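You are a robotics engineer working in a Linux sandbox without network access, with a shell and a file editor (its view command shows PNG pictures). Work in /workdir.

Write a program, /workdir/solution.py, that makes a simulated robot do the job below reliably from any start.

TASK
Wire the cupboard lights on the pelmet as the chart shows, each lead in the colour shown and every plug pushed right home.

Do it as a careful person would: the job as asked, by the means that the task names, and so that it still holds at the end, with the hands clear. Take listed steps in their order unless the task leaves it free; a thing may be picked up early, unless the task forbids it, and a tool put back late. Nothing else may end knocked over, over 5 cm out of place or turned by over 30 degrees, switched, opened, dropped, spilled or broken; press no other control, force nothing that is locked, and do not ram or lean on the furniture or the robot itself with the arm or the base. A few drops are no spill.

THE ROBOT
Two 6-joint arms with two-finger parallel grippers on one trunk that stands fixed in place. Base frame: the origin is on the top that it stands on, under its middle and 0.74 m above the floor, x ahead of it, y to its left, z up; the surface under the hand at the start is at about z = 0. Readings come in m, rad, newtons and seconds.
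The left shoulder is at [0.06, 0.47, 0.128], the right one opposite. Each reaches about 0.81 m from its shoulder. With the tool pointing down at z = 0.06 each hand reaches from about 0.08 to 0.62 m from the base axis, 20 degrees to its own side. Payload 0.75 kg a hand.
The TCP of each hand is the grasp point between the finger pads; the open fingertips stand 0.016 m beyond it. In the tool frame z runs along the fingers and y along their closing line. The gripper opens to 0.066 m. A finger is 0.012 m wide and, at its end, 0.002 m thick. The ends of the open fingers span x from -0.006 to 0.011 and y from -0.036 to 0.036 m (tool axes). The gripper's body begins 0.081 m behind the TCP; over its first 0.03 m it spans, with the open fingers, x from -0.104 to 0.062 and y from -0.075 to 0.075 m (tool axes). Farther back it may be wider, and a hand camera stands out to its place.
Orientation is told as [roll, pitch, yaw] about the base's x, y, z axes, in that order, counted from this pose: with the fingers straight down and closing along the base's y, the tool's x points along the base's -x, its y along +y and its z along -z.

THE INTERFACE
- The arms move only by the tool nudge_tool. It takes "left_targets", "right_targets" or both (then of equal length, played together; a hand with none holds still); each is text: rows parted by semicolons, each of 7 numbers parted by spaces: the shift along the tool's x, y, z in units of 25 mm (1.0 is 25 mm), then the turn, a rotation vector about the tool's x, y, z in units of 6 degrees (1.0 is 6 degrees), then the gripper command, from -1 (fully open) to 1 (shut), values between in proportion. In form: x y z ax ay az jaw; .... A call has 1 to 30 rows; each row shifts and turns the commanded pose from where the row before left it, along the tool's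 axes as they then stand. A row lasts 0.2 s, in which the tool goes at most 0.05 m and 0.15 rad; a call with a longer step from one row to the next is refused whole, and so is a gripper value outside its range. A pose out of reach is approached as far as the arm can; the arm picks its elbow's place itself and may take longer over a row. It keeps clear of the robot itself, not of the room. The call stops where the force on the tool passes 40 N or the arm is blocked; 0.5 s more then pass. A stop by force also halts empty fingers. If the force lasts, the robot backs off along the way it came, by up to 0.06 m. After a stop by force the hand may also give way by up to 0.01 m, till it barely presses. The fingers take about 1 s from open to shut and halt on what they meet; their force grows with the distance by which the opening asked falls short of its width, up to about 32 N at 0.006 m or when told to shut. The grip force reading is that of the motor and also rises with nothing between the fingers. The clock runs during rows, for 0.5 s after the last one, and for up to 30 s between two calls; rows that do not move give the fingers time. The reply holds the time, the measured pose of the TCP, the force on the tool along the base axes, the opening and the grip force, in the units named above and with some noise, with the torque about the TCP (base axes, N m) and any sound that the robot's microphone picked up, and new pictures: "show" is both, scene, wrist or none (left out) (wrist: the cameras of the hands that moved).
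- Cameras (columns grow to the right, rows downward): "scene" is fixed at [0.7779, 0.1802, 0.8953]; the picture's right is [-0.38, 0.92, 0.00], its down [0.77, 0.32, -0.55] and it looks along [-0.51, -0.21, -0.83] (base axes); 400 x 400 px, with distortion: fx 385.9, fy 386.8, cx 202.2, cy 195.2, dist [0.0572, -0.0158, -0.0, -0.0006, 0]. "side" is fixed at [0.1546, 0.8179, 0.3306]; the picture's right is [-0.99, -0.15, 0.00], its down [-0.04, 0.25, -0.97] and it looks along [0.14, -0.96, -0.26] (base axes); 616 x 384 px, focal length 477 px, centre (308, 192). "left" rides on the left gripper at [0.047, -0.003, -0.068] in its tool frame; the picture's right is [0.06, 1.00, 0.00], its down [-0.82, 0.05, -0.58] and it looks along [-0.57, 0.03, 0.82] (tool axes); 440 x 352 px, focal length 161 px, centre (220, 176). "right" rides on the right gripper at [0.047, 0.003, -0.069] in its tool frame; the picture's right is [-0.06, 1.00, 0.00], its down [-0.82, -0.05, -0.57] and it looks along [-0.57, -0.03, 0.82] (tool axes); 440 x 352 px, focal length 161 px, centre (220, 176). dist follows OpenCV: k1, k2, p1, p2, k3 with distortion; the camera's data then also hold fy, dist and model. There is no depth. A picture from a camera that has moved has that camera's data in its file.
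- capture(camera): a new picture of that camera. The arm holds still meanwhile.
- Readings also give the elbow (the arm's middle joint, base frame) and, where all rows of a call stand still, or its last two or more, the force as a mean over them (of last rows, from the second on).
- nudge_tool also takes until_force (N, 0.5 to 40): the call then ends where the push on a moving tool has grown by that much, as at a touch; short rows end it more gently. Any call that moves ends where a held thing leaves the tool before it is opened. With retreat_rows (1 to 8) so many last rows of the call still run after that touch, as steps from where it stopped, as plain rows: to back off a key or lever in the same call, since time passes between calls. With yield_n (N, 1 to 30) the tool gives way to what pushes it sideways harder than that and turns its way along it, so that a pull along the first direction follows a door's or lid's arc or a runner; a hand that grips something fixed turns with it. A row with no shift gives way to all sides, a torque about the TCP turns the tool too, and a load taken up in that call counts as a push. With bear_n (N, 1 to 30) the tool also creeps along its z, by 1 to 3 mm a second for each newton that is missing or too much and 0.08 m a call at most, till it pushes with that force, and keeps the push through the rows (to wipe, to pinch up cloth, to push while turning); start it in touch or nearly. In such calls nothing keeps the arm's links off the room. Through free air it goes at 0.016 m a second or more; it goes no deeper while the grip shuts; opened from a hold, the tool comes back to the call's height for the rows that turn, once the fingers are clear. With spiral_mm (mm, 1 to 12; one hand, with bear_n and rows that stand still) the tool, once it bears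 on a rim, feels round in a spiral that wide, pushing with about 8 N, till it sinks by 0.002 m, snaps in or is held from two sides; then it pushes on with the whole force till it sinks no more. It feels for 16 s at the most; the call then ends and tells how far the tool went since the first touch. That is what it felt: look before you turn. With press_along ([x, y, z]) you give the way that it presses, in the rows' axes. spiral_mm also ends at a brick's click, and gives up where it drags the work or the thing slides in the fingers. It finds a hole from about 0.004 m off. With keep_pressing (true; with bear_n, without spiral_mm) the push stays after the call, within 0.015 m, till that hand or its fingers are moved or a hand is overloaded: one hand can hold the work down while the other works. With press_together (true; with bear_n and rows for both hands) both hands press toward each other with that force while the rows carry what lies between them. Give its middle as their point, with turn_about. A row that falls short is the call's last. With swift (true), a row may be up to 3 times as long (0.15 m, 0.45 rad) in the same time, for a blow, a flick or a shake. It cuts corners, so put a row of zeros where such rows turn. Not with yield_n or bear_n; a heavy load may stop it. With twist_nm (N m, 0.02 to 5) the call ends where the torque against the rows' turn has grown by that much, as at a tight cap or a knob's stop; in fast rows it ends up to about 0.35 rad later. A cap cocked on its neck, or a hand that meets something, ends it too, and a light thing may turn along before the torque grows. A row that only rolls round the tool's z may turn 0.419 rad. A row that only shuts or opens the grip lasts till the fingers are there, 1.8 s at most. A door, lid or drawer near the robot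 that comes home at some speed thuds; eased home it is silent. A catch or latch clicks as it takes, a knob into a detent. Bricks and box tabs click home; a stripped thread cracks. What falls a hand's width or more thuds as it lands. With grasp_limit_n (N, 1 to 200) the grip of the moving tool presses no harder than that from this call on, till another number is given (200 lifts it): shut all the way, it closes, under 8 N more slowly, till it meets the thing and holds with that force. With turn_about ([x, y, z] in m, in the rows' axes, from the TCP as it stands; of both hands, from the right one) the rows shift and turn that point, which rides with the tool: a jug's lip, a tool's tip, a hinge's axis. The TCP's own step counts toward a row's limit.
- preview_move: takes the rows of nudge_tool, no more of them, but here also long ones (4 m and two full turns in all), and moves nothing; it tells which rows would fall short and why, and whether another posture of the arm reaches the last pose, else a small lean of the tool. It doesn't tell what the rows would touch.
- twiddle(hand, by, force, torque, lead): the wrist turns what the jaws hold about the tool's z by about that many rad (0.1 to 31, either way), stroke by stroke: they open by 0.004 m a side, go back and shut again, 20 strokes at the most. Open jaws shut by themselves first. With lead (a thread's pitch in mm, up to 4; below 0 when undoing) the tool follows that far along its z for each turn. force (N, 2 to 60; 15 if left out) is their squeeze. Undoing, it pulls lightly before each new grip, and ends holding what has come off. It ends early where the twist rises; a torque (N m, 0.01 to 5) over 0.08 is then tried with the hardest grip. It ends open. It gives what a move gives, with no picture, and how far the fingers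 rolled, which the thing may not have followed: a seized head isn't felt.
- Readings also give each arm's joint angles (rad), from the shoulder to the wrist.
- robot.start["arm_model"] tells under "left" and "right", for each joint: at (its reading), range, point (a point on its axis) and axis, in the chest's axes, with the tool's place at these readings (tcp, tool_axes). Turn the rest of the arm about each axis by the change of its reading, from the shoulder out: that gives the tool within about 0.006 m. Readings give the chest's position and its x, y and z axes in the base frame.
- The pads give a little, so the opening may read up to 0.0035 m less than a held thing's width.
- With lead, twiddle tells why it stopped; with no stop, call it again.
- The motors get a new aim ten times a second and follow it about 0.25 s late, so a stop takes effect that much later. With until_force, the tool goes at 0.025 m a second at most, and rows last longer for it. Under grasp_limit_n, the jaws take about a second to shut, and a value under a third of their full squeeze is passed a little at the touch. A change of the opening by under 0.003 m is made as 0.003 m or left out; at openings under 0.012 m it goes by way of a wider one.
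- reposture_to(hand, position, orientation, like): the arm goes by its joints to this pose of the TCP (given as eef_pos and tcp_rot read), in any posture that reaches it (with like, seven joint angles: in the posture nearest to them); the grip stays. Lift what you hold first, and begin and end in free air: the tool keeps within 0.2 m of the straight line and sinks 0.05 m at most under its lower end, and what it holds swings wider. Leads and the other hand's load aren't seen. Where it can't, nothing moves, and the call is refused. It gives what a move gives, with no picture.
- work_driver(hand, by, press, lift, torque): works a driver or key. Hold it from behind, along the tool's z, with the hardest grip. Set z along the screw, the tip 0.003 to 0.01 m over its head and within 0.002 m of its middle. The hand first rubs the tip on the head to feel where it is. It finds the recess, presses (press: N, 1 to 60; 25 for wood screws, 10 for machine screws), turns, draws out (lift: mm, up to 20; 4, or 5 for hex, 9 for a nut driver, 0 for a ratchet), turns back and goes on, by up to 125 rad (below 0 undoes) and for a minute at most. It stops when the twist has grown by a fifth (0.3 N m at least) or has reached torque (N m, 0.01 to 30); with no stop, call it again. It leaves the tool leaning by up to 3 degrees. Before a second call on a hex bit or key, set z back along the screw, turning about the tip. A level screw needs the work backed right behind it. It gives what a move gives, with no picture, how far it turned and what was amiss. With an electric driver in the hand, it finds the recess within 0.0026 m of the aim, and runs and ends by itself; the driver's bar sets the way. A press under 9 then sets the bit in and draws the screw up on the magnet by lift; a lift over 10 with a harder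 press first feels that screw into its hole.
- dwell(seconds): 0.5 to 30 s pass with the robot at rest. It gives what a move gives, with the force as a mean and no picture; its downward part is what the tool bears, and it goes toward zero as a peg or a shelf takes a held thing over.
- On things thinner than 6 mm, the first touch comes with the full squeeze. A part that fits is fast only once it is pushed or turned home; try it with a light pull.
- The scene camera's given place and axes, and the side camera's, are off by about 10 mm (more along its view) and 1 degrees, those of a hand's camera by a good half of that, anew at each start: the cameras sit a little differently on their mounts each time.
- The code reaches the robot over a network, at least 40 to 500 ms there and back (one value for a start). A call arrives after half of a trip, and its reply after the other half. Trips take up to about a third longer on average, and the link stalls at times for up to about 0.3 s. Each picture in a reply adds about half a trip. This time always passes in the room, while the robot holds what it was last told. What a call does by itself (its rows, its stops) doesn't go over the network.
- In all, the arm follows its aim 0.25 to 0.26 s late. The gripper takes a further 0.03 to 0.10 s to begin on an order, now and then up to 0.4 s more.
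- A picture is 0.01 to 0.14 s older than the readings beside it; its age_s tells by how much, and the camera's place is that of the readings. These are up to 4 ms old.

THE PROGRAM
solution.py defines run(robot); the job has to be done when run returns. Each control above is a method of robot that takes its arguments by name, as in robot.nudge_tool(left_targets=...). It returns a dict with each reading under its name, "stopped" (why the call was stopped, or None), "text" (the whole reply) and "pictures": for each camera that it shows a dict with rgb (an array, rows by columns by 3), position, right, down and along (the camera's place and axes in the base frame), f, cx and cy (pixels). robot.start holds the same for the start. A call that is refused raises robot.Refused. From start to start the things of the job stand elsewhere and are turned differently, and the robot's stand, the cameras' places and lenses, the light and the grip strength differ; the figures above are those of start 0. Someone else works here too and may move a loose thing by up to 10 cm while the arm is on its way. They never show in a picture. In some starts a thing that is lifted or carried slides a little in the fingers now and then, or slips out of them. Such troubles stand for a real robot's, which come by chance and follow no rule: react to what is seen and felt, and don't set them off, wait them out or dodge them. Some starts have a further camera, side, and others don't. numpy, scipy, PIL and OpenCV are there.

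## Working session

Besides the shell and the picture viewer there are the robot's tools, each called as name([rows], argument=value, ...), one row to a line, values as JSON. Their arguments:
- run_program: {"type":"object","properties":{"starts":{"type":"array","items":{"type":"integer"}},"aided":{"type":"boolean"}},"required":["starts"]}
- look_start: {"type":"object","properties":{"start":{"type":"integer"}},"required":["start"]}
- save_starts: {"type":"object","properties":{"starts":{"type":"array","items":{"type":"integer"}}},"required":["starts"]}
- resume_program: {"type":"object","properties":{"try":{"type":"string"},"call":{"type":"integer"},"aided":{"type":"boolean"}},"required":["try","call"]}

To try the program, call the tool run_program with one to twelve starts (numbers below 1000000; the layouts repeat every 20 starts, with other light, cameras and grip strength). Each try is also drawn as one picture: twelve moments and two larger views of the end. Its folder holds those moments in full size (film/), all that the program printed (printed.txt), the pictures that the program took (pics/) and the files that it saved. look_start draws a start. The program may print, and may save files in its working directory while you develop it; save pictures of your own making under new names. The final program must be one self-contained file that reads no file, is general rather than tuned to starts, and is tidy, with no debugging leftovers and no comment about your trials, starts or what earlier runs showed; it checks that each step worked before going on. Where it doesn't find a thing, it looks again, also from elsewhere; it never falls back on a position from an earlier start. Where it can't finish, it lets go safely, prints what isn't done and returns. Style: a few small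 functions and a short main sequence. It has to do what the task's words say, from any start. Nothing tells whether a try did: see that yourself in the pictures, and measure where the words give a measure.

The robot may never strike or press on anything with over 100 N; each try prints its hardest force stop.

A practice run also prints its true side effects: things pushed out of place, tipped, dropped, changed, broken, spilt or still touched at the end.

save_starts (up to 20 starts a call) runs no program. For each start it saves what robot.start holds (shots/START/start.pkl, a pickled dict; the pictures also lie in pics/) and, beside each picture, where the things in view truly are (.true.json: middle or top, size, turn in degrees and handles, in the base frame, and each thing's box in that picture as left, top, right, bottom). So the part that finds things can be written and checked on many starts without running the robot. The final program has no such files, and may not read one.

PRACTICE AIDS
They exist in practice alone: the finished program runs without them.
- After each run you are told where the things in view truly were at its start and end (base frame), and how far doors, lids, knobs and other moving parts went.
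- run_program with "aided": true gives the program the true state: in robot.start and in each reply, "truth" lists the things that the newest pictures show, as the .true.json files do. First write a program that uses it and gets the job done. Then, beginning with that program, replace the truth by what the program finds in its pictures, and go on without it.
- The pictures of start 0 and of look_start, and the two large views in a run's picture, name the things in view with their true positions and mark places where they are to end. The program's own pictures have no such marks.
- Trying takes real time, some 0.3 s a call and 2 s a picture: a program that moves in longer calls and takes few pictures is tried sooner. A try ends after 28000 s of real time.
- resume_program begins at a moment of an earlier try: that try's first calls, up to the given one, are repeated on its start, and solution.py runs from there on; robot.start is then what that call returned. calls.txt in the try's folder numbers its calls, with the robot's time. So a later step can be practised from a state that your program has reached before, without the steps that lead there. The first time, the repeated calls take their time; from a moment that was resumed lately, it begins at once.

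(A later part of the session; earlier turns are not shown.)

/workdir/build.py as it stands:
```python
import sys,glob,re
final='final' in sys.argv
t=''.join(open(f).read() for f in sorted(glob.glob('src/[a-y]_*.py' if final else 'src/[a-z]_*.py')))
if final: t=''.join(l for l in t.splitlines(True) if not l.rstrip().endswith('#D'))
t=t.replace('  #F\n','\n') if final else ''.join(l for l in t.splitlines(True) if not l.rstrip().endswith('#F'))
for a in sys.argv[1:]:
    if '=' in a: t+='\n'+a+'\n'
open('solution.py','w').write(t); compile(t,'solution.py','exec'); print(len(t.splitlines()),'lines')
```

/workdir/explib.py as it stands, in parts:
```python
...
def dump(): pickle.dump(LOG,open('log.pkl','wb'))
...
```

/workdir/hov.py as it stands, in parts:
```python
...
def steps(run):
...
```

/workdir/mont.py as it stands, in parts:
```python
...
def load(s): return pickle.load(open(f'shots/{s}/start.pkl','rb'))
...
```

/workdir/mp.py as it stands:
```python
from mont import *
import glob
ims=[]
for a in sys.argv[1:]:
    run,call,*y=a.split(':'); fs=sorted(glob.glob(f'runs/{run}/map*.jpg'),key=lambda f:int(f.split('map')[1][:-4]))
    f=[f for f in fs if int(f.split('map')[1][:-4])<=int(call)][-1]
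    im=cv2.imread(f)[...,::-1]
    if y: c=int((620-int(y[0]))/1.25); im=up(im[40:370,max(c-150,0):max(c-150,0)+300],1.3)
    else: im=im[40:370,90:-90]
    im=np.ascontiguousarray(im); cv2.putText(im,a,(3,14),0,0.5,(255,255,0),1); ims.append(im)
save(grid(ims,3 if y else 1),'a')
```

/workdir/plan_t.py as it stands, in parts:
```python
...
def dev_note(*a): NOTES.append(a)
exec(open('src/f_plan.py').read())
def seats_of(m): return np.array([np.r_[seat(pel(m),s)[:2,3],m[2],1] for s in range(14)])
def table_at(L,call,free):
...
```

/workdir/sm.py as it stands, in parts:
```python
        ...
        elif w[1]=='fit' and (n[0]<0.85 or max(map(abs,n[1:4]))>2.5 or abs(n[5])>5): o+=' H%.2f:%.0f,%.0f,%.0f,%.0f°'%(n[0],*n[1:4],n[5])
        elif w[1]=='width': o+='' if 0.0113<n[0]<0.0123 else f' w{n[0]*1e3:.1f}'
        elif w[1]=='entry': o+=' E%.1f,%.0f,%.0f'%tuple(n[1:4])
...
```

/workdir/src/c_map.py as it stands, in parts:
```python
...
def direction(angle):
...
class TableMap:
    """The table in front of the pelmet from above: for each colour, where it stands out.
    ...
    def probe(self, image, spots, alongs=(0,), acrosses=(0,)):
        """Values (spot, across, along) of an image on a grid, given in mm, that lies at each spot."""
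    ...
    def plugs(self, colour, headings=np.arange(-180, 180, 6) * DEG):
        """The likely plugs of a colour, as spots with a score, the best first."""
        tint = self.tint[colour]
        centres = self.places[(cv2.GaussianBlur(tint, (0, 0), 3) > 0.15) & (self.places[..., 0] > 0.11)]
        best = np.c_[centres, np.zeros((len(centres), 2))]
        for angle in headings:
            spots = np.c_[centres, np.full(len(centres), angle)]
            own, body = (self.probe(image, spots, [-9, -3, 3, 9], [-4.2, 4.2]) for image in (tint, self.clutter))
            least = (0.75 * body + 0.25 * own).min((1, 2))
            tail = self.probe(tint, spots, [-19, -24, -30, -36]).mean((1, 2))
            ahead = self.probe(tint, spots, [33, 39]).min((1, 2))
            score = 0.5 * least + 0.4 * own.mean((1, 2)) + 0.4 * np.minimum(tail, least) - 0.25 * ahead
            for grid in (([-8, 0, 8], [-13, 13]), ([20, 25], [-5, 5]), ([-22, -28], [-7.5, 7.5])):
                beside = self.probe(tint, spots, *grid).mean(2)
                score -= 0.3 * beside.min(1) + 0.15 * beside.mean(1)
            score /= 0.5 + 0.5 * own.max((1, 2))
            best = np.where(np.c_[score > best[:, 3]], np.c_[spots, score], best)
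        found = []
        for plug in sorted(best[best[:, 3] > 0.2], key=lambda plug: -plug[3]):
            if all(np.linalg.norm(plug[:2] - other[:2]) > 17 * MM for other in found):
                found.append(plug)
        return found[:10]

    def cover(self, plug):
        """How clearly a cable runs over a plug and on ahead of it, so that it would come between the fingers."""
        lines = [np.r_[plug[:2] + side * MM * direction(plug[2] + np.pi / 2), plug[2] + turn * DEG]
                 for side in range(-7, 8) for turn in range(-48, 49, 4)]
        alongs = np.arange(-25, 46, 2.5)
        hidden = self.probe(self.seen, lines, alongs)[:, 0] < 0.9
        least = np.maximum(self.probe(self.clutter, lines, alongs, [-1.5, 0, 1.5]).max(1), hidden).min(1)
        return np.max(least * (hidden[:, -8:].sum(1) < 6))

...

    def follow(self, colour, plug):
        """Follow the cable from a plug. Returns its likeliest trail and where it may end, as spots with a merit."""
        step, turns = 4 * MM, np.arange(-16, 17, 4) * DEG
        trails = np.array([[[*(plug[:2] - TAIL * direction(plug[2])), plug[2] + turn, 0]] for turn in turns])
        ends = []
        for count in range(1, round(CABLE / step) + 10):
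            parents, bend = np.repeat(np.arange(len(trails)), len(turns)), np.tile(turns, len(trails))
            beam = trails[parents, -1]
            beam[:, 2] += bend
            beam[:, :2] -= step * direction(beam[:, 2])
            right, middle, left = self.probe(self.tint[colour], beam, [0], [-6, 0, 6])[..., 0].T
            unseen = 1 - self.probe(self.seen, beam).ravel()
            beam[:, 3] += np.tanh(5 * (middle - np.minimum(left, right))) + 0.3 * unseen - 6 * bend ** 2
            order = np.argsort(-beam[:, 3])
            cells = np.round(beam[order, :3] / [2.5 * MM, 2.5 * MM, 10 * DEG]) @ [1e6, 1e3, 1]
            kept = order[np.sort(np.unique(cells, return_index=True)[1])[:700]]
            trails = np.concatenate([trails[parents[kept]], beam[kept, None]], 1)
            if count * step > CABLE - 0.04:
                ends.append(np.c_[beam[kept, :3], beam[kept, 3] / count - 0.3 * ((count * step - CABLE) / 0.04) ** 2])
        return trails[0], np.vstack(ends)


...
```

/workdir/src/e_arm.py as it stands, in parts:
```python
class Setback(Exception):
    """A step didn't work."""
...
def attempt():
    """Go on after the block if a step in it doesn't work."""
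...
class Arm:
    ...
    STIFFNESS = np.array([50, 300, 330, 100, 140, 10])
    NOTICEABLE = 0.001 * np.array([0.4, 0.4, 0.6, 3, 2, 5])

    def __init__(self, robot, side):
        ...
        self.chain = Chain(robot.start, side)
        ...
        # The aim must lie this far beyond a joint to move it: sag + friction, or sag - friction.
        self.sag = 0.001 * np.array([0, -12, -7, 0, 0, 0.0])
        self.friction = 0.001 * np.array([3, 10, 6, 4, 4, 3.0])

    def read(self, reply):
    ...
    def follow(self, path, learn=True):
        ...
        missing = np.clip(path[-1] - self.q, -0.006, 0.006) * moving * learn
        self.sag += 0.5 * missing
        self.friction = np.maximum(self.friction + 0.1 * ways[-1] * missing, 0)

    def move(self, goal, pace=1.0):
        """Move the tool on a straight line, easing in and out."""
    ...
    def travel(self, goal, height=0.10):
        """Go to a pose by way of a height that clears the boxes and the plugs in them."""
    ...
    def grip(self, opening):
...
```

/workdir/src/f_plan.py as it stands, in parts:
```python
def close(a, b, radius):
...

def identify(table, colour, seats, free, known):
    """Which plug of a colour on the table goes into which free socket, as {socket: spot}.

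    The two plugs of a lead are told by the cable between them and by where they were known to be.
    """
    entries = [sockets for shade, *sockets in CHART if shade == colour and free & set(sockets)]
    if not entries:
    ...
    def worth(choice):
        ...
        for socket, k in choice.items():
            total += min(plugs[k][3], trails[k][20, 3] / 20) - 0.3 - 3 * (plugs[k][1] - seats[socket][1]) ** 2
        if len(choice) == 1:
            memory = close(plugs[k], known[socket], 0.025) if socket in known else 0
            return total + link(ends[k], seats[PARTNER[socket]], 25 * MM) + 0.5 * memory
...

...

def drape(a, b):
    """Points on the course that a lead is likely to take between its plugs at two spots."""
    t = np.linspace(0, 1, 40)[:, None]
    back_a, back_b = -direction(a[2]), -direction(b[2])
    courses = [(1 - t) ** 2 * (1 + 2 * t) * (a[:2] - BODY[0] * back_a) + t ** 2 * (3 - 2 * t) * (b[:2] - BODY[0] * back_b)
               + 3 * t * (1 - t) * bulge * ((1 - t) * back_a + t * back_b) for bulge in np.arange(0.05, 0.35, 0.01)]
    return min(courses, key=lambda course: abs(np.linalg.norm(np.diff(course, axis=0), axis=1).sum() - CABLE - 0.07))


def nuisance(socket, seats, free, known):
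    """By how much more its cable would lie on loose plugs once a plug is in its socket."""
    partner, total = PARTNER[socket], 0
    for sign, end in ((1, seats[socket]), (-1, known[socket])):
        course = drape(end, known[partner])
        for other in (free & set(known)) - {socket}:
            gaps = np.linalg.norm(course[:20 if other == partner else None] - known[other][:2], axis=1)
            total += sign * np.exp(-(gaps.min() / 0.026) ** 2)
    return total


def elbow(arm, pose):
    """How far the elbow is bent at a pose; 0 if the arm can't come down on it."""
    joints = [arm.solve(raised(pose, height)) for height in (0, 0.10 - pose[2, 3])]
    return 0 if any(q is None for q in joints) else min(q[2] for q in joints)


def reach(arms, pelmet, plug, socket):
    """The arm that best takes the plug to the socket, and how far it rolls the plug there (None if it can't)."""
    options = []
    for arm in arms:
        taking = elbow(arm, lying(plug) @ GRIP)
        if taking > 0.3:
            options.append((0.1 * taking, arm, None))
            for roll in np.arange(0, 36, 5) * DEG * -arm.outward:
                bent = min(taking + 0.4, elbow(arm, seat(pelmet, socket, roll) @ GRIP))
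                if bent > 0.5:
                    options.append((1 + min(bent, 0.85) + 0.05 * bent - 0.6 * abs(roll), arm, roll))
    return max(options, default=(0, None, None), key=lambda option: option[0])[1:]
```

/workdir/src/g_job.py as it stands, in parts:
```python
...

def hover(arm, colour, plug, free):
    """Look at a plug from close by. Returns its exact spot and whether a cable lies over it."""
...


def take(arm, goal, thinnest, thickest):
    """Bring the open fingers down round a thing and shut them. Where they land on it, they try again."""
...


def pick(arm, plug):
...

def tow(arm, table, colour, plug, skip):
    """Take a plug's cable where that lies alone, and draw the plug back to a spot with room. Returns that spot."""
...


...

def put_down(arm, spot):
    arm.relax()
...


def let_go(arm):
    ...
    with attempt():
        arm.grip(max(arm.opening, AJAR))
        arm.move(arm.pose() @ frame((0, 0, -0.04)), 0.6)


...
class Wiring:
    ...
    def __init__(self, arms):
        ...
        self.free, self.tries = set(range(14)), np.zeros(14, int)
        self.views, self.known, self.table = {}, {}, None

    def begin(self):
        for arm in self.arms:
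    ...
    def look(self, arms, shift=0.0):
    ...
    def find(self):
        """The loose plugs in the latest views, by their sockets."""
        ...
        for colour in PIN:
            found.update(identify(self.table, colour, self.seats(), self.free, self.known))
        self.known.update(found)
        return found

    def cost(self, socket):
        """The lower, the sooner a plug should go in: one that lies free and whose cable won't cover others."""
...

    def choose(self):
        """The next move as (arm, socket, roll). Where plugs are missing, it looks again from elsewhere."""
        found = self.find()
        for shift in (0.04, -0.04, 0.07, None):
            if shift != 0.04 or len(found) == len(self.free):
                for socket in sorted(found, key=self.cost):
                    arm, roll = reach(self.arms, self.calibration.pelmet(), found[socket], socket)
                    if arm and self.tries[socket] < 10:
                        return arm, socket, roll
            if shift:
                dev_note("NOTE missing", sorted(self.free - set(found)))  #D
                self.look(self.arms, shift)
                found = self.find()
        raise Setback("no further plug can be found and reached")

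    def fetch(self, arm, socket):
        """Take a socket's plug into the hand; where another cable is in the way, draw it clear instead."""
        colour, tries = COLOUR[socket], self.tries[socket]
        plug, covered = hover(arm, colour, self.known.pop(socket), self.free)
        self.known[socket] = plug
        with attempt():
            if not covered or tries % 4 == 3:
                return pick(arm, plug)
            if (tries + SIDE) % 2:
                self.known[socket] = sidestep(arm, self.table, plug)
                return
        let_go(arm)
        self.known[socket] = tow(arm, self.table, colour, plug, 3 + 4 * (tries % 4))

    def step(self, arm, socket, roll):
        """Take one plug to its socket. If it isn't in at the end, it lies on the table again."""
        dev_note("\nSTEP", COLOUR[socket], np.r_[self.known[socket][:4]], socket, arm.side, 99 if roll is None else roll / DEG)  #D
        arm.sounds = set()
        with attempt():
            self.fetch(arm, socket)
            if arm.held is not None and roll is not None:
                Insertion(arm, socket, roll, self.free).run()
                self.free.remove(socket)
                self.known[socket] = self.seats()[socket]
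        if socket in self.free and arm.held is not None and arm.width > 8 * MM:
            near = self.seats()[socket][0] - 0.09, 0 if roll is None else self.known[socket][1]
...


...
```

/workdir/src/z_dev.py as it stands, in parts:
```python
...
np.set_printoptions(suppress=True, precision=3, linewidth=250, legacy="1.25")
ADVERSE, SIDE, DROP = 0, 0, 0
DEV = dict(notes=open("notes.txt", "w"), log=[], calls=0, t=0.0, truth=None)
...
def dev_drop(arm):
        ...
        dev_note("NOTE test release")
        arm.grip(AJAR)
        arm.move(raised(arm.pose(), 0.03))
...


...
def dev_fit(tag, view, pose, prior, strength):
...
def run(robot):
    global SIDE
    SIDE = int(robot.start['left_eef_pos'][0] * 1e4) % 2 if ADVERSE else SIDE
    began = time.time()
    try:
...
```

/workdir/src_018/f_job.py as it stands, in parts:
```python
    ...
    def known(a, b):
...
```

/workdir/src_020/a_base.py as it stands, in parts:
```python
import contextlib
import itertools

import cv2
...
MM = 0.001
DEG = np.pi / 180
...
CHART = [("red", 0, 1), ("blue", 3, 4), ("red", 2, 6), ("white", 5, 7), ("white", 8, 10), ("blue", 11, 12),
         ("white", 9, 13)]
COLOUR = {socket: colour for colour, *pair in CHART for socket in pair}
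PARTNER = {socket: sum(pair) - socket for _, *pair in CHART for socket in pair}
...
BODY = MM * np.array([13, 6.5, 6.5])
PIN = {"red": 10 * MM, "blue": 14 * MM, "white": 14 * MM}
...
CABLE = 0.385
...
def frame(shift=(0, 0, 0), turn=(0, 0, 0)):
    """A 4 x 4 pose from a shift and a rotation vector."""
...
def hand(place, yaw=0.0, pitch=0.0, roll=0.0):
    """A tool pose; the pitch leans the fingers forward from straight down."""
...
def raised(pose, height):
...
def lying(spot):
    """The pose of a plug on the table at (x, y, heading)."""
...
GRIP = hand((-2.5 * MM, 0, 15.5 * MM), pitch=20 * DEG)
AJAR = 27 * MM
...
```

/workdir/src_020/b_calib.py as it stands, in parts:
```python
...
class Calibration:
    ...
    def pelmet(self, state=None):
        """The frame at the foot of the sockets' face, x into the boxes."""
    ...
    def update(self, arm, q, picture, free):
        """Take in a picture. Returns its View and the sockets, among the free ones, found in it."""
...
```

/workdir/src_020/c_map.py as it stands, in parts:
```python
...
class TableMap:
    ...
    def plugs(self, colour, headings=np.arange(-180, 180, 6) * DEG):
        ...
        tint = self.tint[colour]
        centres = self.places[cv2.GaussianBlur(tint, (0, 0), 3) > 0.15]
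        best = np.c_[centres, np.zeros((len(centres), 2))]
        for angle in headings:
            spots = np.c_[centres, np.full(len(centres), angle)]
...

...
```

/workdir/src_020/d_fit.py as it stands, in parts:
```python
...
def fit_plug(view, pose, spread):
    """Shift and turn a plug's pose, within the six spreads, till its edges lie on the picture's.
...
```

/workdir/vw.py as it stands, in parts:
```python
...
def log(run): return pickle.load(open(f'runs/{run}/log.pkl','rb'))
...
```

View /workdir/v/a.png

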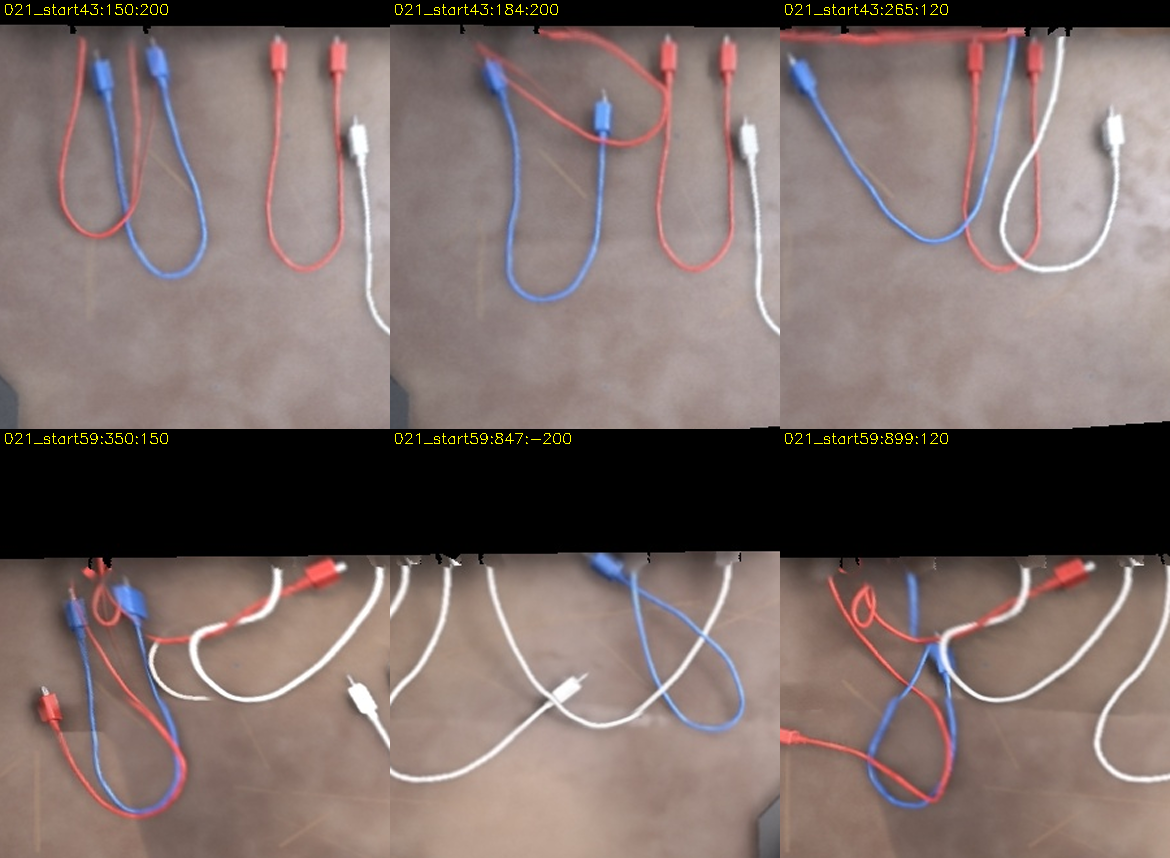

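```bash
cd /workdir && cat > lay.py <<'E'
from plan_t import *
from multiprocessing import Pool
def one(run):
    L=log(run); free=set(range(14)); c=steps(run)[0].get('call',50); T,m=table_at(L,c-1,free); seats=seats_of(m); known={}
    for c in PIN: known.update(identify(T,c,seats,free,known))
    return run,known,seats
runs=['018_start%d'%i for i in (0,1,2,3,5,7,13,18)]+['020_start%d'%i for i in (21,23,25,27,28,29,32,35,38)]+['021_start%d'%i for i in (40,43,45,49,55,59)]
R=Pool(2).map(one,runs); pickle.dump(R,open('lay.pkl','wb'))
for r,k,s in R: print(r,len(k),end='; ')
E
OMP_NUM_THREADS=1 python lay.py; python - <<'E'
import json,glob
for f in sorted(glob.glob('/workdir/shots/4/pics/*.true.json')):
    d=json.load(open(f)); d=d if isinstance(d,list) else d.get('things',d)
    print(f,[(t['name'][:1],round((t.get('middle') or t.get('centre'))[1]*1e3)) for t in d if 'plug' in t['name']])
E
```

```text
018_start0 14; 018_start1 14; 018_start2 14; 018_start3 14; 018_start5 14; 018_start7 14; 018_start13 14; 018_start18 14; 020_start21 14; 020_start23 14; 020_start25 14; 020_start27 14; 020_start28 14; 020_start29 14; 020_start32 14; 020_start35 14; 020_start38 14; 021_start40 14; 021_start43 14; 021_start45 14; 021_start49 14; 021_start55 14; 021_start59 14; /workdir/shots/4/pics/000_left.true.json [('r', 347), ('r', 292), ('b', 233), ('b', 177), ('r', 144), ('r', 89), ('w', 35), ('w', -20), ('w', -81), ('w', -137)]
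/workdir/shots/4/pics/000_right.true.json [('r', 347), ('r', 292), ('b', 233), ('b', 177), ('r', 144), ('r', 89), ('w', 35), ('w', -20), ('w', -81), ('w', -137)]
/workdir/shots/4/pics/000_scene.true.json [('r', 347), ('r', 292), ('b', 233), ('b', 177), ('r', 144), ('r', 89), ('w', 35), ('w', -20), ('w', -81), ('w', -137)]
/workdir/shots/4/pics/000_side.true.json [('r', 347), ('r', 292), ('b', 233), ('b', 177), ('r', 144), ('r', 89), ('w', 35), ('w', -20), ('w', -81), ('w', -137)]
```

```bash
cd /workdir && cat > dp_t.py <<'E'
from plan_t import *
import functools
R=pickle.load(open('lay.pkl','rb'))
def risks(known,seats,sig=0.02):
    T={}
    for _,a,b in CHART:
        for wa,wb in ((1,0),(0,1),(1,1)):
            c=drape(seats[a] if wa else known[a],seats[b] if wb else known[b]); r=np.zeros(14)
            for p in range(14):
                cc=c[:20] if p==b else c[20:] if p==a else c
                r[p]=np.exp(-(np.linalg.norm(cc-known[p][:2],axis=1).min()/sig)**2)
            T[a,wa,wb]=r
        T[a,0,0]=np.zeros(14)
    return T
def cost(T,wired): return sum(T[a,int(a in wired),int(b in wired)] for _,a,b in CHART)
tot=[]
for run,k0,seats in R:
    T=risks(k0,seats); known=dict(k0); free=set(range(14)); g=[]
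    while free:
        s=min(free,key=lambda s:nuisance(s,seats,free,known)-known[s][0]-0.15*(PARTNER[s] not in free))
        g.append(cost(T,set(range(14))-free)[s]); free.remove(s); known[s]=seats[s]
    @functools.cache
    def best(w):
        if len(w)==14: return 0,()
        c=cost(T,w)
        return min((c[s]+best(w|{s})[0],((s,c[s]),)+best(w|{s})[1]) for s in range(14) if s not in w)
    t=time.time(); b,o=best(frozenset())
    print(run,'greedy %.2f'%sum(g),np.sort(g)[::-1][:3],'best %.2f'%b,np.sort([x for _,x in o])[::-1][:3],[s for s,_ in o]); tot.append((sum(g),b))
print(np.mean(tot,0),time.time()-t)
E
python dp_t.py
```

```text
018_start0 greedy 0.05 [0.04 0.01 0.  ] best 0.00 [0. 0. 0.] [7, 5, 8, 6, 4, 2, 3, 1, 10, 11, 0, 9, 12, 13]
018_start1 greedy 0.08 [0.07 0.   0.  ] best 0.03 [0.03 0.   0.  ] [5, 7, 8, 6, 4, 2, 3, 1, 0, 10, 11, 12, 9, 13]
018_start2 greedy 1.20 [0.52 0.45 0.21] best 0.76 [0.52 0.21 0.03] [5, 2, 7, 12, 11, 8, 6, 4, 3, 1, 0, 10, 9, 13]
018_start3 greedy 0.05 [0.03 0.02 0.  ] best 0.04 [0.03 0.02 0.  ] [8, 10, 7, 6, 11, 12, 5, 4, 2, 9, 3, 1, 0, 13]
018_start5 greedy 0.53 [0.37 0.09 0.05] best 0.06 [0.05 0.01 0.  ] [12, 11, 10, 8, 5, 7, 6, 4, 2, 3, 1, 0, 9, 13]
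018_start7 greedy 0.20 [0.11 0.05 0.03] best 0.10 [0.05 0.03 0.01] [5, 6, 4, 2, 3, 1, 0, 7, 12, 11, 8, 10, 9, 13]
018_start13 greedy 0.19 [0.16 0.01 0.01] best 0.01 [0.01 0.   0.  ] [7, 12, 11, 10, 8, 5, 6, 4, 2, 3, 1, 0, 9, 13]
018_start18 greedy 0.69 [0.69 0.   0.  ] best 0.00 [0. 0. 0.] [12, 11, 10, 8, 7, 5, 4, 6, 2, 3, 1, 0, 9, 13]
020_start21 greedy 0.08 [0.08 0.   0.  ] best 0.03 [0.03 0.   0.  ] [5, 7, 8, 6, 4, 2, 3, 10, 11, 1, 0, 12, 9, 13]
020_start23 greedy 0.05 [0.03 0.02 0.  ] best 0.05 [0.03 0.02 0.  ] [8, 10, 7, 6, 5, 4, 12, 11, 9, 2, 3, 1, 0, 13]
020_start25 greedy 0.15 [0.09 0.05 0.01] best 0.06 [0.05 0.01 0.  ] [12, 11, 10, 8, 5, 7, 6, 4, 2, 3, 9, 13, 1, 0]
020_start27 greedy 0.24 [0.14 0.05 0.03] best 0.12 [0.07 0.03 0.01] [5, 6, 4, 2, 3, 1, 0, 7, 12, 11, 8, 10, 9, 13]
020_start28 greedy 1.87 [0.97 0.8  0.04] best 0.70 [0.37 0.27 0.04] [5, 7, 2, 3, 8, 6, 1, 0, 4, 10, 9, 13, 11, 12]
020_start29 greedy 0.69 [0.44 0.24 0.  ] best 0.28 [0.23 0.05 0.  ] [4, 2, 5, 6, 3, 1, 0, 7, 12, 11, 10, 8, 9, 13]
020_start32 greedy 0.36 [0.35 0.01 0.  ] best 0.02 [0.01 0.   0.  ] [11, 12, 10, 8, 5, 7, 4, 6, 2, 3, 9, 1, 0, 13]
020_start35 greedy 0.71 [0.41 0.28 0.01] best 0.39 [0.38 0.   0.  ] [12, 11, 10, 8, 6, 7, 5, 4, 2, 3, 1, 0, 9, 13]
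020_start38 greedy 0.64 [0.64 0.   0.  ] best 0.00 [0. 0. 0.] [12, 11, 10, 8, 7, 5, 4, 6, 2, 3, 1, 0, 9, 13]
021_start40 greedy 0.37 [0.29 0.06 0.01] best 0.01 [0.01 0.   0.  ] [7, 5, 8, 6, 4, 10, 11, 2, 3, 1, 12, 9, 0, 13]
021_start43 greedy 0.05 [0.03 0.02 0.  ] best 0.04 [0.03 0.02 0.  ] [8, 10, 7, 11, 6, 5, 4, 12, 9, 2, 3, 1, 0, 13]
021_start45 greedy 0.46 [0.32 0.1  0.03] best 0.04 [0.03 0.01 0.  ] [12, 11, 10, 8, 5, 7, 6, 4, 2, 3, 1, 0, 9, 13]
021_start49 greedy 0.59 [0.29 0.17 0.13] best 0.22 [0.13 0.09 0.  ] [4, 2, 5, 7, 6, 3, 1, 0, 12, 11, 10, 8, 9, 13]
021_start55 greedy 0.44 [0.3  0.14 0.01] best 0.30 [0.3 0.  0. ] [11, 12, 10, 8, 6, 7, 5, 4, 3, 1, 0, 2, 9, 13]
021_start59 greedy 0.57 [0.54 0.01 0.01] best 0.02 [0.01 0.   0.  ] [12, 11, 10, 8, 7, 5, 6, 4, 2, 3, 0, 9, 1, 13]
[0.44 0.14] 0.2804875373840332
```

```bash
cd /workdir && grep -E "^(350|377|410|557) red" runs/021_start59/notes.txt | cut -c1-330; python sm.py 021_start59 | sed -n '3,14p' | cut -c1-60; cat > sag3.py <<'E'
from vw import *
S=[];F=[]
for run in sys.argv[1:]:
    L=[e for e in log(run) if e['kind']=='move']; S+=[e['sag'] for e in L]; F+=[e['friction'] for e in L]
print(np.percentile(S,[0.1,1,50,99,99.9],axis=0)*1e3); print(np.percentile(F,[0.1,50,99.9],axis=0)*1e3)
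E
python sag3.py 020_start{21,27,32,38} 021_start{45,55,49} 018_start{0,1,2,13}; python mp.py 021_start59:226:100 021_start59:277:100 021_start59:316:100
```

```text
350 red 210,289:0.81/0.96 339,26:0.80/0.79 229,565:0.71/0.16 244,574:0.66/0.48 190,176:0.62/0.90 309,581:0.54/0.48 115,223:0.53/0.96 302,93:0.53/0.76 126,172:0.47/0.94 146,164:0.43/0.90 [(3.2, {0: 0, 6: 4}), (2.4, {0: 0, 6: 1})]
377 red 212,289:0.82/0.96 230,565:0.72/0.09 244,575:0.63/0.50 326,229:0.57/0.63 309,580:0.54/0.58 118,214:0.52/0.95 308,74:0.52/0.88 345,16:0.52/0.82 305,216:0.49/0.47 210,182:0.48/0.85 [(3.14, {0: 0, 6: 9}), (1.98, {0: 9, 6: 0})]
410 red 211,290:0.83/0.97 230,565:0.73/0.13 244,575:0.62/0.52 330,229:0.59/0.67 309,580:0.55/0.56 309,71:0.55/0.86 118,211:0.53/0.95 345,18:0.53/0.83 211,182:0.49/0.86 308,218:0.46/0.45 [(3.15, {0: 0, 6: 8}), (2.02, {0: 8, 6: 0})]
557 red 210,290:0.84/0.97 230,565:0.72/0.13 244,575:0.63/0.47 328,229:0.59/0.67 304,223:0.55/0.47 306,584:0.54/0.58 304,80:0.51/0.85 315,60:0.51/0.51 335,26:0.48/0.96 122,179:0.48/0.90 211,168:0.20/0.79 [(2.94, {0: 0, 6: 10}), (1.94, {0: 0})]
48 r(230,235,18)>1l0 c0.44 <54 tow 183,218,182,202> w1.6
77 r(286,159,6)>2l0 E3.1,0,-1 P18:11! R1.1,-0.0,-0.6
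110 r(180,214,6)>1l0 c0.48 <113 side 180,146>
133 r(189,161,0)>1l0 c0.45 <139 tow 98,166,89,140> w2.2 [147
160 r(191,161,0)>1l0 c0.43 w12.5 E3.2,-0,-0 P18:11! R1.5,0.5
193 w(163,-301,-18)>9r0 E3.1,0,-2 P18:16! R1.7,-0.8,-1.1
226 w(239,-135,12)>10r0 c0.26 <232 tow 203,-141,202,-166> w3
253 w(238,-136,6)>10r0 c0.52 <256 side 238,-50>
277 w(305,46,-90)>5l0 E2.9,-0,-1 P23:10 [299 force on the to
315 w(269,-12,-72)>7r0 E3.8,-0,-0 P18:15! R1.5,-0.8,-0.6
350 r(190,176,24)>6l0 T0.8 c0.54 <356 tow 163,164,162,135> w
377 r(210,182,30)>6l0 T0.7 s0.44 c0.45 <380 side 202,149> w1
[[ -8.68 -26.78 -24.4   -9.15 -10.24  -9.35]
 [ -5.6  -23.87 -18.73  -7.86  -8.9   -6.9 ]
 [ -0.12 -13.06  -7.14  -1.01  -0.75   0.46]
 [  6.35   4.23   5.25   4.23   8.92   8.1 ]
 [  9.1    9.3    8.97   6.42  11.56   9.87]]
[[ 0.    4.15  1.34  0.    0.    0.  ]
 [ 2.69  9.09  6.83  3.43  3.73  2.75]
 [ 7.99 14.66 11.85  8.35  8.44  7.56]]
```

View /workdir/v/a.png

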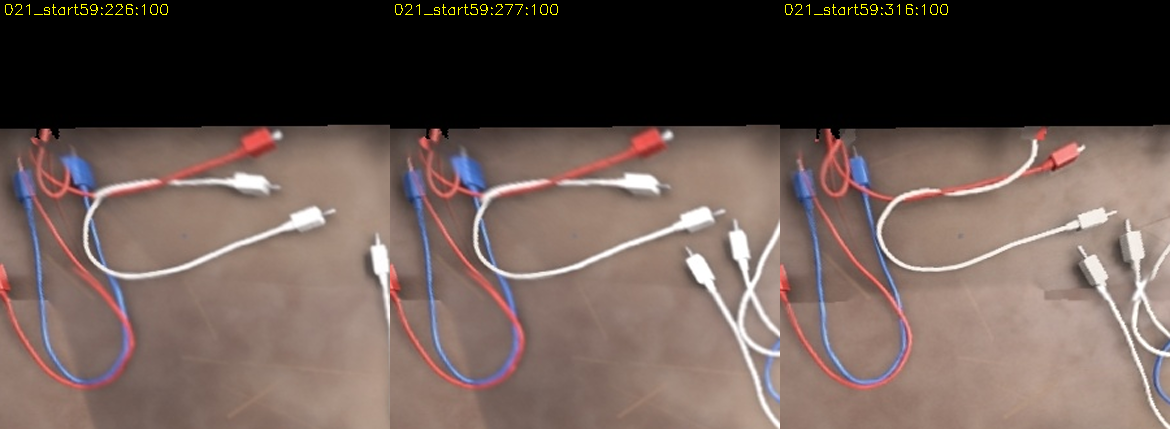

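```bash
cd /workdir && cp -r src src_021 && python - <<'E'
import re
def sub(f,a,b):
    t=open(f).read(); assert t.count(a)==1,(f,a,t.count(a)); open(f,'w').write(t.replace(a,b))
def cut(f,a,b,new):
    t=open(f).read(); i=t.index(a); j=t.index(b,i); open(f,'w').write(t[:i]+new+t[j:])
sub('src/a_base.py','import contextlib\n','import contextlib\nimport functools\n')
f='src/c_map.py'
sub(f,'''        centres = self.places[(cv2.GaussianBlur(tint, (0, 0), 3) > 0.15) & (self.places[..., 0] > 0.11)]
''','''        centres = self.places[cv2.GaussianBlur(tint, (0, 0), 3) > 0.15]
        centres = centres[(centres[:, 0] > 0.11) & (abs(centres[:, 1]) < 0.54)]
''')
sub(f,"return found[:10]","return found[:12]")
cut(f,"    def cover(self","    def follow(",'''    def cover(self, plug, span):
        """How clearly a cable runs past a plug, at most so many mm from its middle, and on ahead of it."""
        lines = [np.r_[plug[:2] + side * MM * direction(plug[2] + np.pi / 2), plug[2] + turn * DEG]
                 for side in range(-span, span + 1) for turn in range(-48, 49, 4)]
        alongs = np.arange(-25, 46, 2.5)
        hidden = self.probe(self.seen, lines, alongs)[:, 0] < 0.9
        least = np.maximum(self.probe(self.clutter, lines, alongs, [-1.5, 0, 1.5]).max(1), hidden).min(1)
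        return np.max(least * (hidden[:, -8:].sum(1) < 6))

    def alone(self, colour, spots):
        """How clearly a cable of this colour, and nothing else, lies at each spot."""
        alongs = np.arange(-12, 13, 3)
        own = self.probe(self.tint[colour], spots, alongs).clip(0, 0.5)
        beside = self.probe(self.clutter, spots, alongs, [-20, -16, -12, -9, -6.5, 6.5, 9, 12, 16, 20]).clip(0.2)
        foreign = self.probe(self.clutter - self.tint[colour], spots, alongs, [-4, 0, 4])
        return 0.5 * own.mean((1, 2)) - beside.mean((1, 2)) - foreign.mean((1, 2))

    def room(self, near):
        """A spot close to a place, and no farther forward, where a plug can lie with room for the fingers."""
        clutter = cv2.blur(np.maximum(self.clutter, 1 - self.seen).clip(0.15), (50, 34))
        cost = clutter + 10 * np.sum((self.places - near) ** 2, -1) + (self.places[..., 0] > near[0])
        return np.r_[self.places.reshape(-1, 2)[cost.argmin()], 0]

''')
f='src/e_arm.py'
sub(f,"        self.sag += 0.5 * missing\n","        self.sag = np.clip(self.sag + 0.5 * missing, self.SAG - 0.014, self.SAG + 0.014)\n")
sub(f,"        self.sag = 0.001 * np.array([0, -12, -7, 0, 0, 0.0])\n        self.friction = 0.001 * np.array([3, 10, 6, 4, 4, 3.0])\n","        self.sag, self.friction = self.SAG, 0.001 * np.array([3, 10, 6, 4, 4, 3])\n")
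sub(f,"    NOTICEABLE =","    SAG = 0.001 * np.array([0, -12, -7, 0, 0, 0])\n    NOTICEABLE =")
f='src/f_plan.py'
sub(f,"def identify(table, colour, seats, free, known):","def identify(table, colour, seats, free, known, misses):")
sub(f,'''between them and by where they were known to be.
''','''between them and by where they were known to be.
    Spots where a plug was sought in vain (misses) count for less.
''')
sub(f,'''seats[socket][1]) ** 2
''','''seats[socket][1]) ** 2
            total -= 0.5 * sum(close(plugs[k], miss, 0.02) for miss in misses)
''')
cut(f,"def drape(","def elbow(",'''def drape(a, b):
    """Points on the course that a lead is likely to take between its plugs at two spots."""
    t = np.linspace(0, 1, 40)[:, None]
    out_a, out_b = direction(a[2]), direction(b[2])
    chord = (1 - t) ** 2 * (1 + 2 * t) * (a[:2] + BODY[0] * out_a) + t ** 2 * (3 - 2 * t) * (b[:2] + BODY[0] * out_b)
    courses = chord - np.arange(0.15, 1.05, 0.03)[:, None, None] * t * (1 - t) * ((1 - t) * out_a + t * out_b)
    lengths = np.linalg.norm(np.diff(courses, axis=1), axis=2).sum(1)
    return courses[np.argmin(abs(lengths - CABLE - 0.07))]


class Order:
    """Foresees where the cables of wired plugs will come to lie on the plugs that are still loose."""

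    def __init__(self, seats, known):
        self.seats = seats
        self.spots = np.array([known.get(socket, seats[socket] - [0.1, 0, 0])[:3] for socket in range(14)])
        self.lead, self.costs = functools.cache(self.lead), functools.cache(self.costs)

    def lead(self, a, b, loose):
        """How much the lead between two sockets is in the way at each plug while these of its ends are loose."""
        course = drape(*(self.spots[end] if end in loose else self.seats[end] for end in (a, b)))
        risk = 0
        for behind, weight in ((0, 1), (0.03, 0.3)):
            places = self.spots[:, :2] - behind * direction(self.spots[:, 2])
            gaps = np.linalg.norm(places[:, None] - course, axis=2)
            gaps[a, :20] = gaps[b, 20:] = 1
            risk += weight * np.exp(-(gaps.min(1) / 0.023) ** 2)
        return risk * (len(loose) < 2)

    def risks(self, free):
        return sum(self.lead(a, b, frozenset(free & {a, b})) for _, a, b in CHART)

    def costs(self, free):
        """For each free socket, the least sum of risks till the end if its plug goes in next."""
        risks = self.risks(free)
        return {socket: risks[socket] + min(self.costs(free - {socket}).values(), default=0) for socket in free}


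def cramped(pelmet, spot):
    """Whether fingers that come down at a spot would meet the pelmet."""
    pose = np.linalg.inv(pelmet) @ lying(spot)
    return -pose[0, 3] < 0.015 + 0.03 * abs(pose[1, 0]) + 0.035 * max(-pose[0, 0], 0)


''')
f='src/g_job.py'
cut(f,"def hover(","def take(",'''def hover(arm, goal, free):
    """A View from above a pose of the hand, and its map."""
    arm.opening = 0.05
    arm.travel(raised(goal, 0.04))
    view = arm.look(free)
    return view, TableMap([view], arm.calibration.pelmet(), set(range(14)) - free)


def locate(view, table, colour, plug):
    """The exact spot of a plug in a close view, or None if it isn't there."""
    for spot in table.plugs(colour, plug[2] + np.arange(-24, 25, 4) * DEG):
        if close(spot, plug, 0.02) > 0.5:
            guess = lying(spot) @ frame((-2 * MM, 0, 0))
            pose, strength = fit_plug(view, guess, np.array([3 * MM, 2 * MM, 0.2 * MM, 0.02, 0.02, 0.1]))
            dev_fit("table", view, pose, lying(plug), strength)  #D
            dev_note("hover", spot[3], table.cover(np.r_[pose[:2, 3], np.arctan2(pose[1, 0], pose[0, 0])], 16))  #D
            return np.r_[pose[:2, 3], np.arctan2(pose[1, 0], pose[0, 0])]
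    return None


''')
cut(f,"def tow(","def put_down(",'''def tow(arm, table, colour, plug, free, skip):
    """Take a plug's cable where that lies alone, and draw the plug back to a spot with room. Returns that spot."""
    trail = [spot[:3] for spot in table.follow(colour, plug)[0][skip:] if not cramped(arm.calibration.pelmet(), spot)]
    if not trail:
        raise Setback("the cable can't be reached")
    merits = table.alone(colour, trail[:14])
    spot = trail[np.argmax(merits - 0.002 * np.arange(len(merits)))]
    pinch = hand((0, 0, 10 * MM), pitch=10 * DEG)
    shifts = np.arange(-10, 11) * MM
    spots = spot + shifts[:, None] * np.r_[direction(spot[2] + np.pi / 2), 0]
    spot = spots[np.argmax(hover(arm, lying(spot) @ pinch, free)[1].alone(colour, spots) - 500 * shifts ** 2)]
    goal, room = lying(spot) @ pinch, table.room(spot[:2])
    dev_note("NOTE tow", (spot[:2] / MM).round(), (room[:2] / MM).round(), (spot - spots[10])[1] / MM)  #D
    take(arm, goal, 0.7 * MM, 3.5 * MM)
    arm.move(raised(arm.pose(), 8 * MM), 0.3)
    arm.move(lying(room) @ np.linalg.inv(lying(plug)) @ raised(goal, 8 * MM), 0.3)
    return room


''')
sub(f,"arm.grip(max(arm.opening, AJAR))","arm.grip(AJAR)")
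sub(f,"        self.views, self.known, self.table = {}, {}, None\n","        self.views, self.known, self.table = {}, {}, None\n        self.misses = {colour: [] for colour in PIN}\n")
sub(f,"self.free, self.known))\n        self.known.update","self.free, self.known, self.misses[colour]))\n        self.known.update")
cut(f,"    def cost(self","    def step(",'''    def choose(self):
        """The next move as (arm, socket, roll). Where plugs are missing, it looks again from elsewhere."""
        found = self.find()
        for shift in (0.04, -0.04, 0.07):
            if len(found) < len(self.free):
                dev_note("NOTE missing", sorted(self.free - set(found)))  #D
                self.look(self.arms, shift)
                found = self.find()
            costs = Order(self.seats(), self.known).costs(frozenset(self.free))
            dev_note("plan", "%.2f" % min(costs.values()))  #D
            if ADVERSE: costs = {s: np.random.rand() for s in costs}  #D
            for socket, plug in found.items():
                costs[socket] += 0.3 * max(self.tries[socket] - 1, 0) - 0.3 * plug[0]
                costs[socket] += 0.04 * (PARTNER[socket] in self.free)
            for socket in sorted(found, key=costs.get):
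                arm, roll = reach(self.arms, self.calibration.pelmet(), found[socket], socket)
                if arm and self.tries[socket] < 10:
                    return arm, socket, roll
        raise Setback("no further plug can be found and reached")

    def fetch(self, arm, socket):
        """Take a socket's plug into the hand; where something is in the fingers' way, draw it clear instead."""
        colour, plug, tries = COLOUR[socket], self.known[socket], self.tries[socket]
        if not cramped(self.calibration.pelmet(), plug):
            view, table = hover(arm, lying(plug) @ GRIP, self.free)
            spot = locate(view, table, colour, plug)
            if spot is not None:
                span = 16 if Order(self.seats(), self.known).risks(self.free)[socket] > 0.05 else 7
                dev_note("risk", Order(self.seats(), self.known).risks(self.free)[socket])  #D
                self.known[socket] = plug = spot
                with attempt():
                    pick(arm, plug)
                    if table.cover(plug, span) < 0.25 or tries % 3 == 2:
                        return
            if spot is None or arm.width < 8 * MM:
                self.misses[colour].append(self.known.pop(socket))
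                raise Setback("the plug isn't there")
            let_go(arm)
        self.known[socket] = tow(arm, self.table, colour, plug, self.free, 3 + 4 * (tries % 4))

''')
f='src/z_dev.py'
sub(f,"    global SIDE\n    SIDE = int(robot.start['left_eef_pos'][0] * 1e4) % 2 if ADVERSE else SIDE\n","")
sub(f,"ADVERSE, SIDE, DROP = 0, 0, 0","ADVERSE, DROP = 0, 0")
sub('sm.py',"        elif w[1]=='width':","        elif w[1]=='risk': o+='' if n[0]<0.15 else f' k{n[0]:.2f}'\n        elif w[1]=='width':")
sub('sm.py',"[HTwcs]","[HTwcsk]")
sub('lay.py',"free,known))","free,known,[]))")
E
cat > dp_t.py <<'E'
from plan_t import *
R=pickle.load(open('lay.pkl','rb'))
for run,k0,seats in R[::2]:
    seats=[s[:3] for s in seats]; known=dict(k0); free=set(range(14)); o=[]; g=[]; t=time.time()
    while free:
        O=Order(seats,known); c=dict(O.costs(frozenset(free)))
        s=min(free,key=lambda s:c[s]-0.3*known[s][0]+0.04*(PARTNER[s] in free))
        g.append(O.risks(free)[s]); o.append(s); free.remove(s); known[s]=seats[s]
    print(run,'%.2f'%sum(g),np.sort(g)[::-1][:3],o,'%.1fs'%(time.time()-t))
E
python dp_t.py; python build.py
```

```text
018_start0 0.06 [0.02 0.02 0.01] [8, 10, 11, 12, 9, 13, 7, 5, 6, 4, 2, 3, 1, 0] 0.6s
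018_start2 1.02 [0.61 0.31 0.09] [2, 1, 0, 5, 7, 6, 12, 11, 8, 10, 9, 13, 4, 3] 0.7s
018_start5 0.21 [0.17 0.02 0.01] [12, 11, 10, 8, 5, 7, 9, 13, 6, 4, 2, 3, 1, 0] 0.6s
018_start13 0.06 [0.04 0.02 0.  ] [5, 7, 6, 4, 2, 3, 1, 0, 12, 11, 8, 10, 9, 13] 0.6s
020_start21 0.16 [0.15 0.   0.  ] [5, 7, 8, 10, 6, 2, 4, 3, 1, 0, 11, 12, 9, 13] 0.7s
020_start25 0.20 [0.16 0.02 0.01] [12, 11, 10, 8, 5, 7, 9, 13, 6, 4, 2, 3, 1, 0] 0.6s
020_start28 1.63 [1.1  0.35 0.11] [5, 7, 6, 2, 8, 10, 1, 0, 4, 3, 9, 11, 12, 13] 0.6s
020_start32 0.10 [0.06 0.03 0.01] [5, 7, 11, 12, 10, 8, 9, 13, 4, 2, 6, 3, 1, 0] 0.8s
020_start38 0.01 [0.01 0.   0.  ] [12, 11, 10, 8, 9, 13, 7, 5, 4, 6, 2, 3, 1, 0] 0.6s
021_start43 0.24 [0.11 0.1  0.02] [8, 10, 7, 6, 5, 4, 2, 3, 11, 12, 9, 13, 1, 0] 0.6s
021_start49 0.72 [0.45 0.25 0.01] [12, 11, 7, 10, 8, 4, 9, 13, 2, 5, 6, 3, 1, 0] 0.7s
021_start59 0.11 [0.05 0.02 0.01] [5, 7, 6, 4, 2, 3, 10, 8, 0, 1, 12, 11, 9, 13] 0.6s
1121 lines
```

```bash
cd /workdir && python - <<'E'
def cut(f,a,b,new):
    t=open(f).read(); i=t.index(a); j=t.index(b,i); open(f,'w').write(t[:i]+new+t[j:])
cut('src/g_job.py',"        if not cramped(self.calibration.pelmet(), plug):\n","        self.known[socket] = tow(",'''        with attempt():
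            if cramped(self.calibration.pelmet(), plug):
                raise Setback("the plug lies too near the pelmet")
            view, table = hover(arm, lying(plug) @ GRIP, self.free)
            plug = locate(view, table, colour, plug)
            if plug is not None:
                self.known[socket] = plug
                pick(arm, plug)
                risk = Order(self.seats(), self.known).risks(self.free)[socket]
                dev_note("risk", risk)  #D
                if table.cover(plug, 16 if risk > 0.05 else 7) < 0.25 or tries % 3 == 2:
                    return
        if plug is None or arm.width < 8 * MM:
            self.misses[colour].append(self.known.pop(socket))
            raise Setback("the plug isn't there")
        let_go(arm)
''')
E
python build.py
```

```text
1122 lines
```

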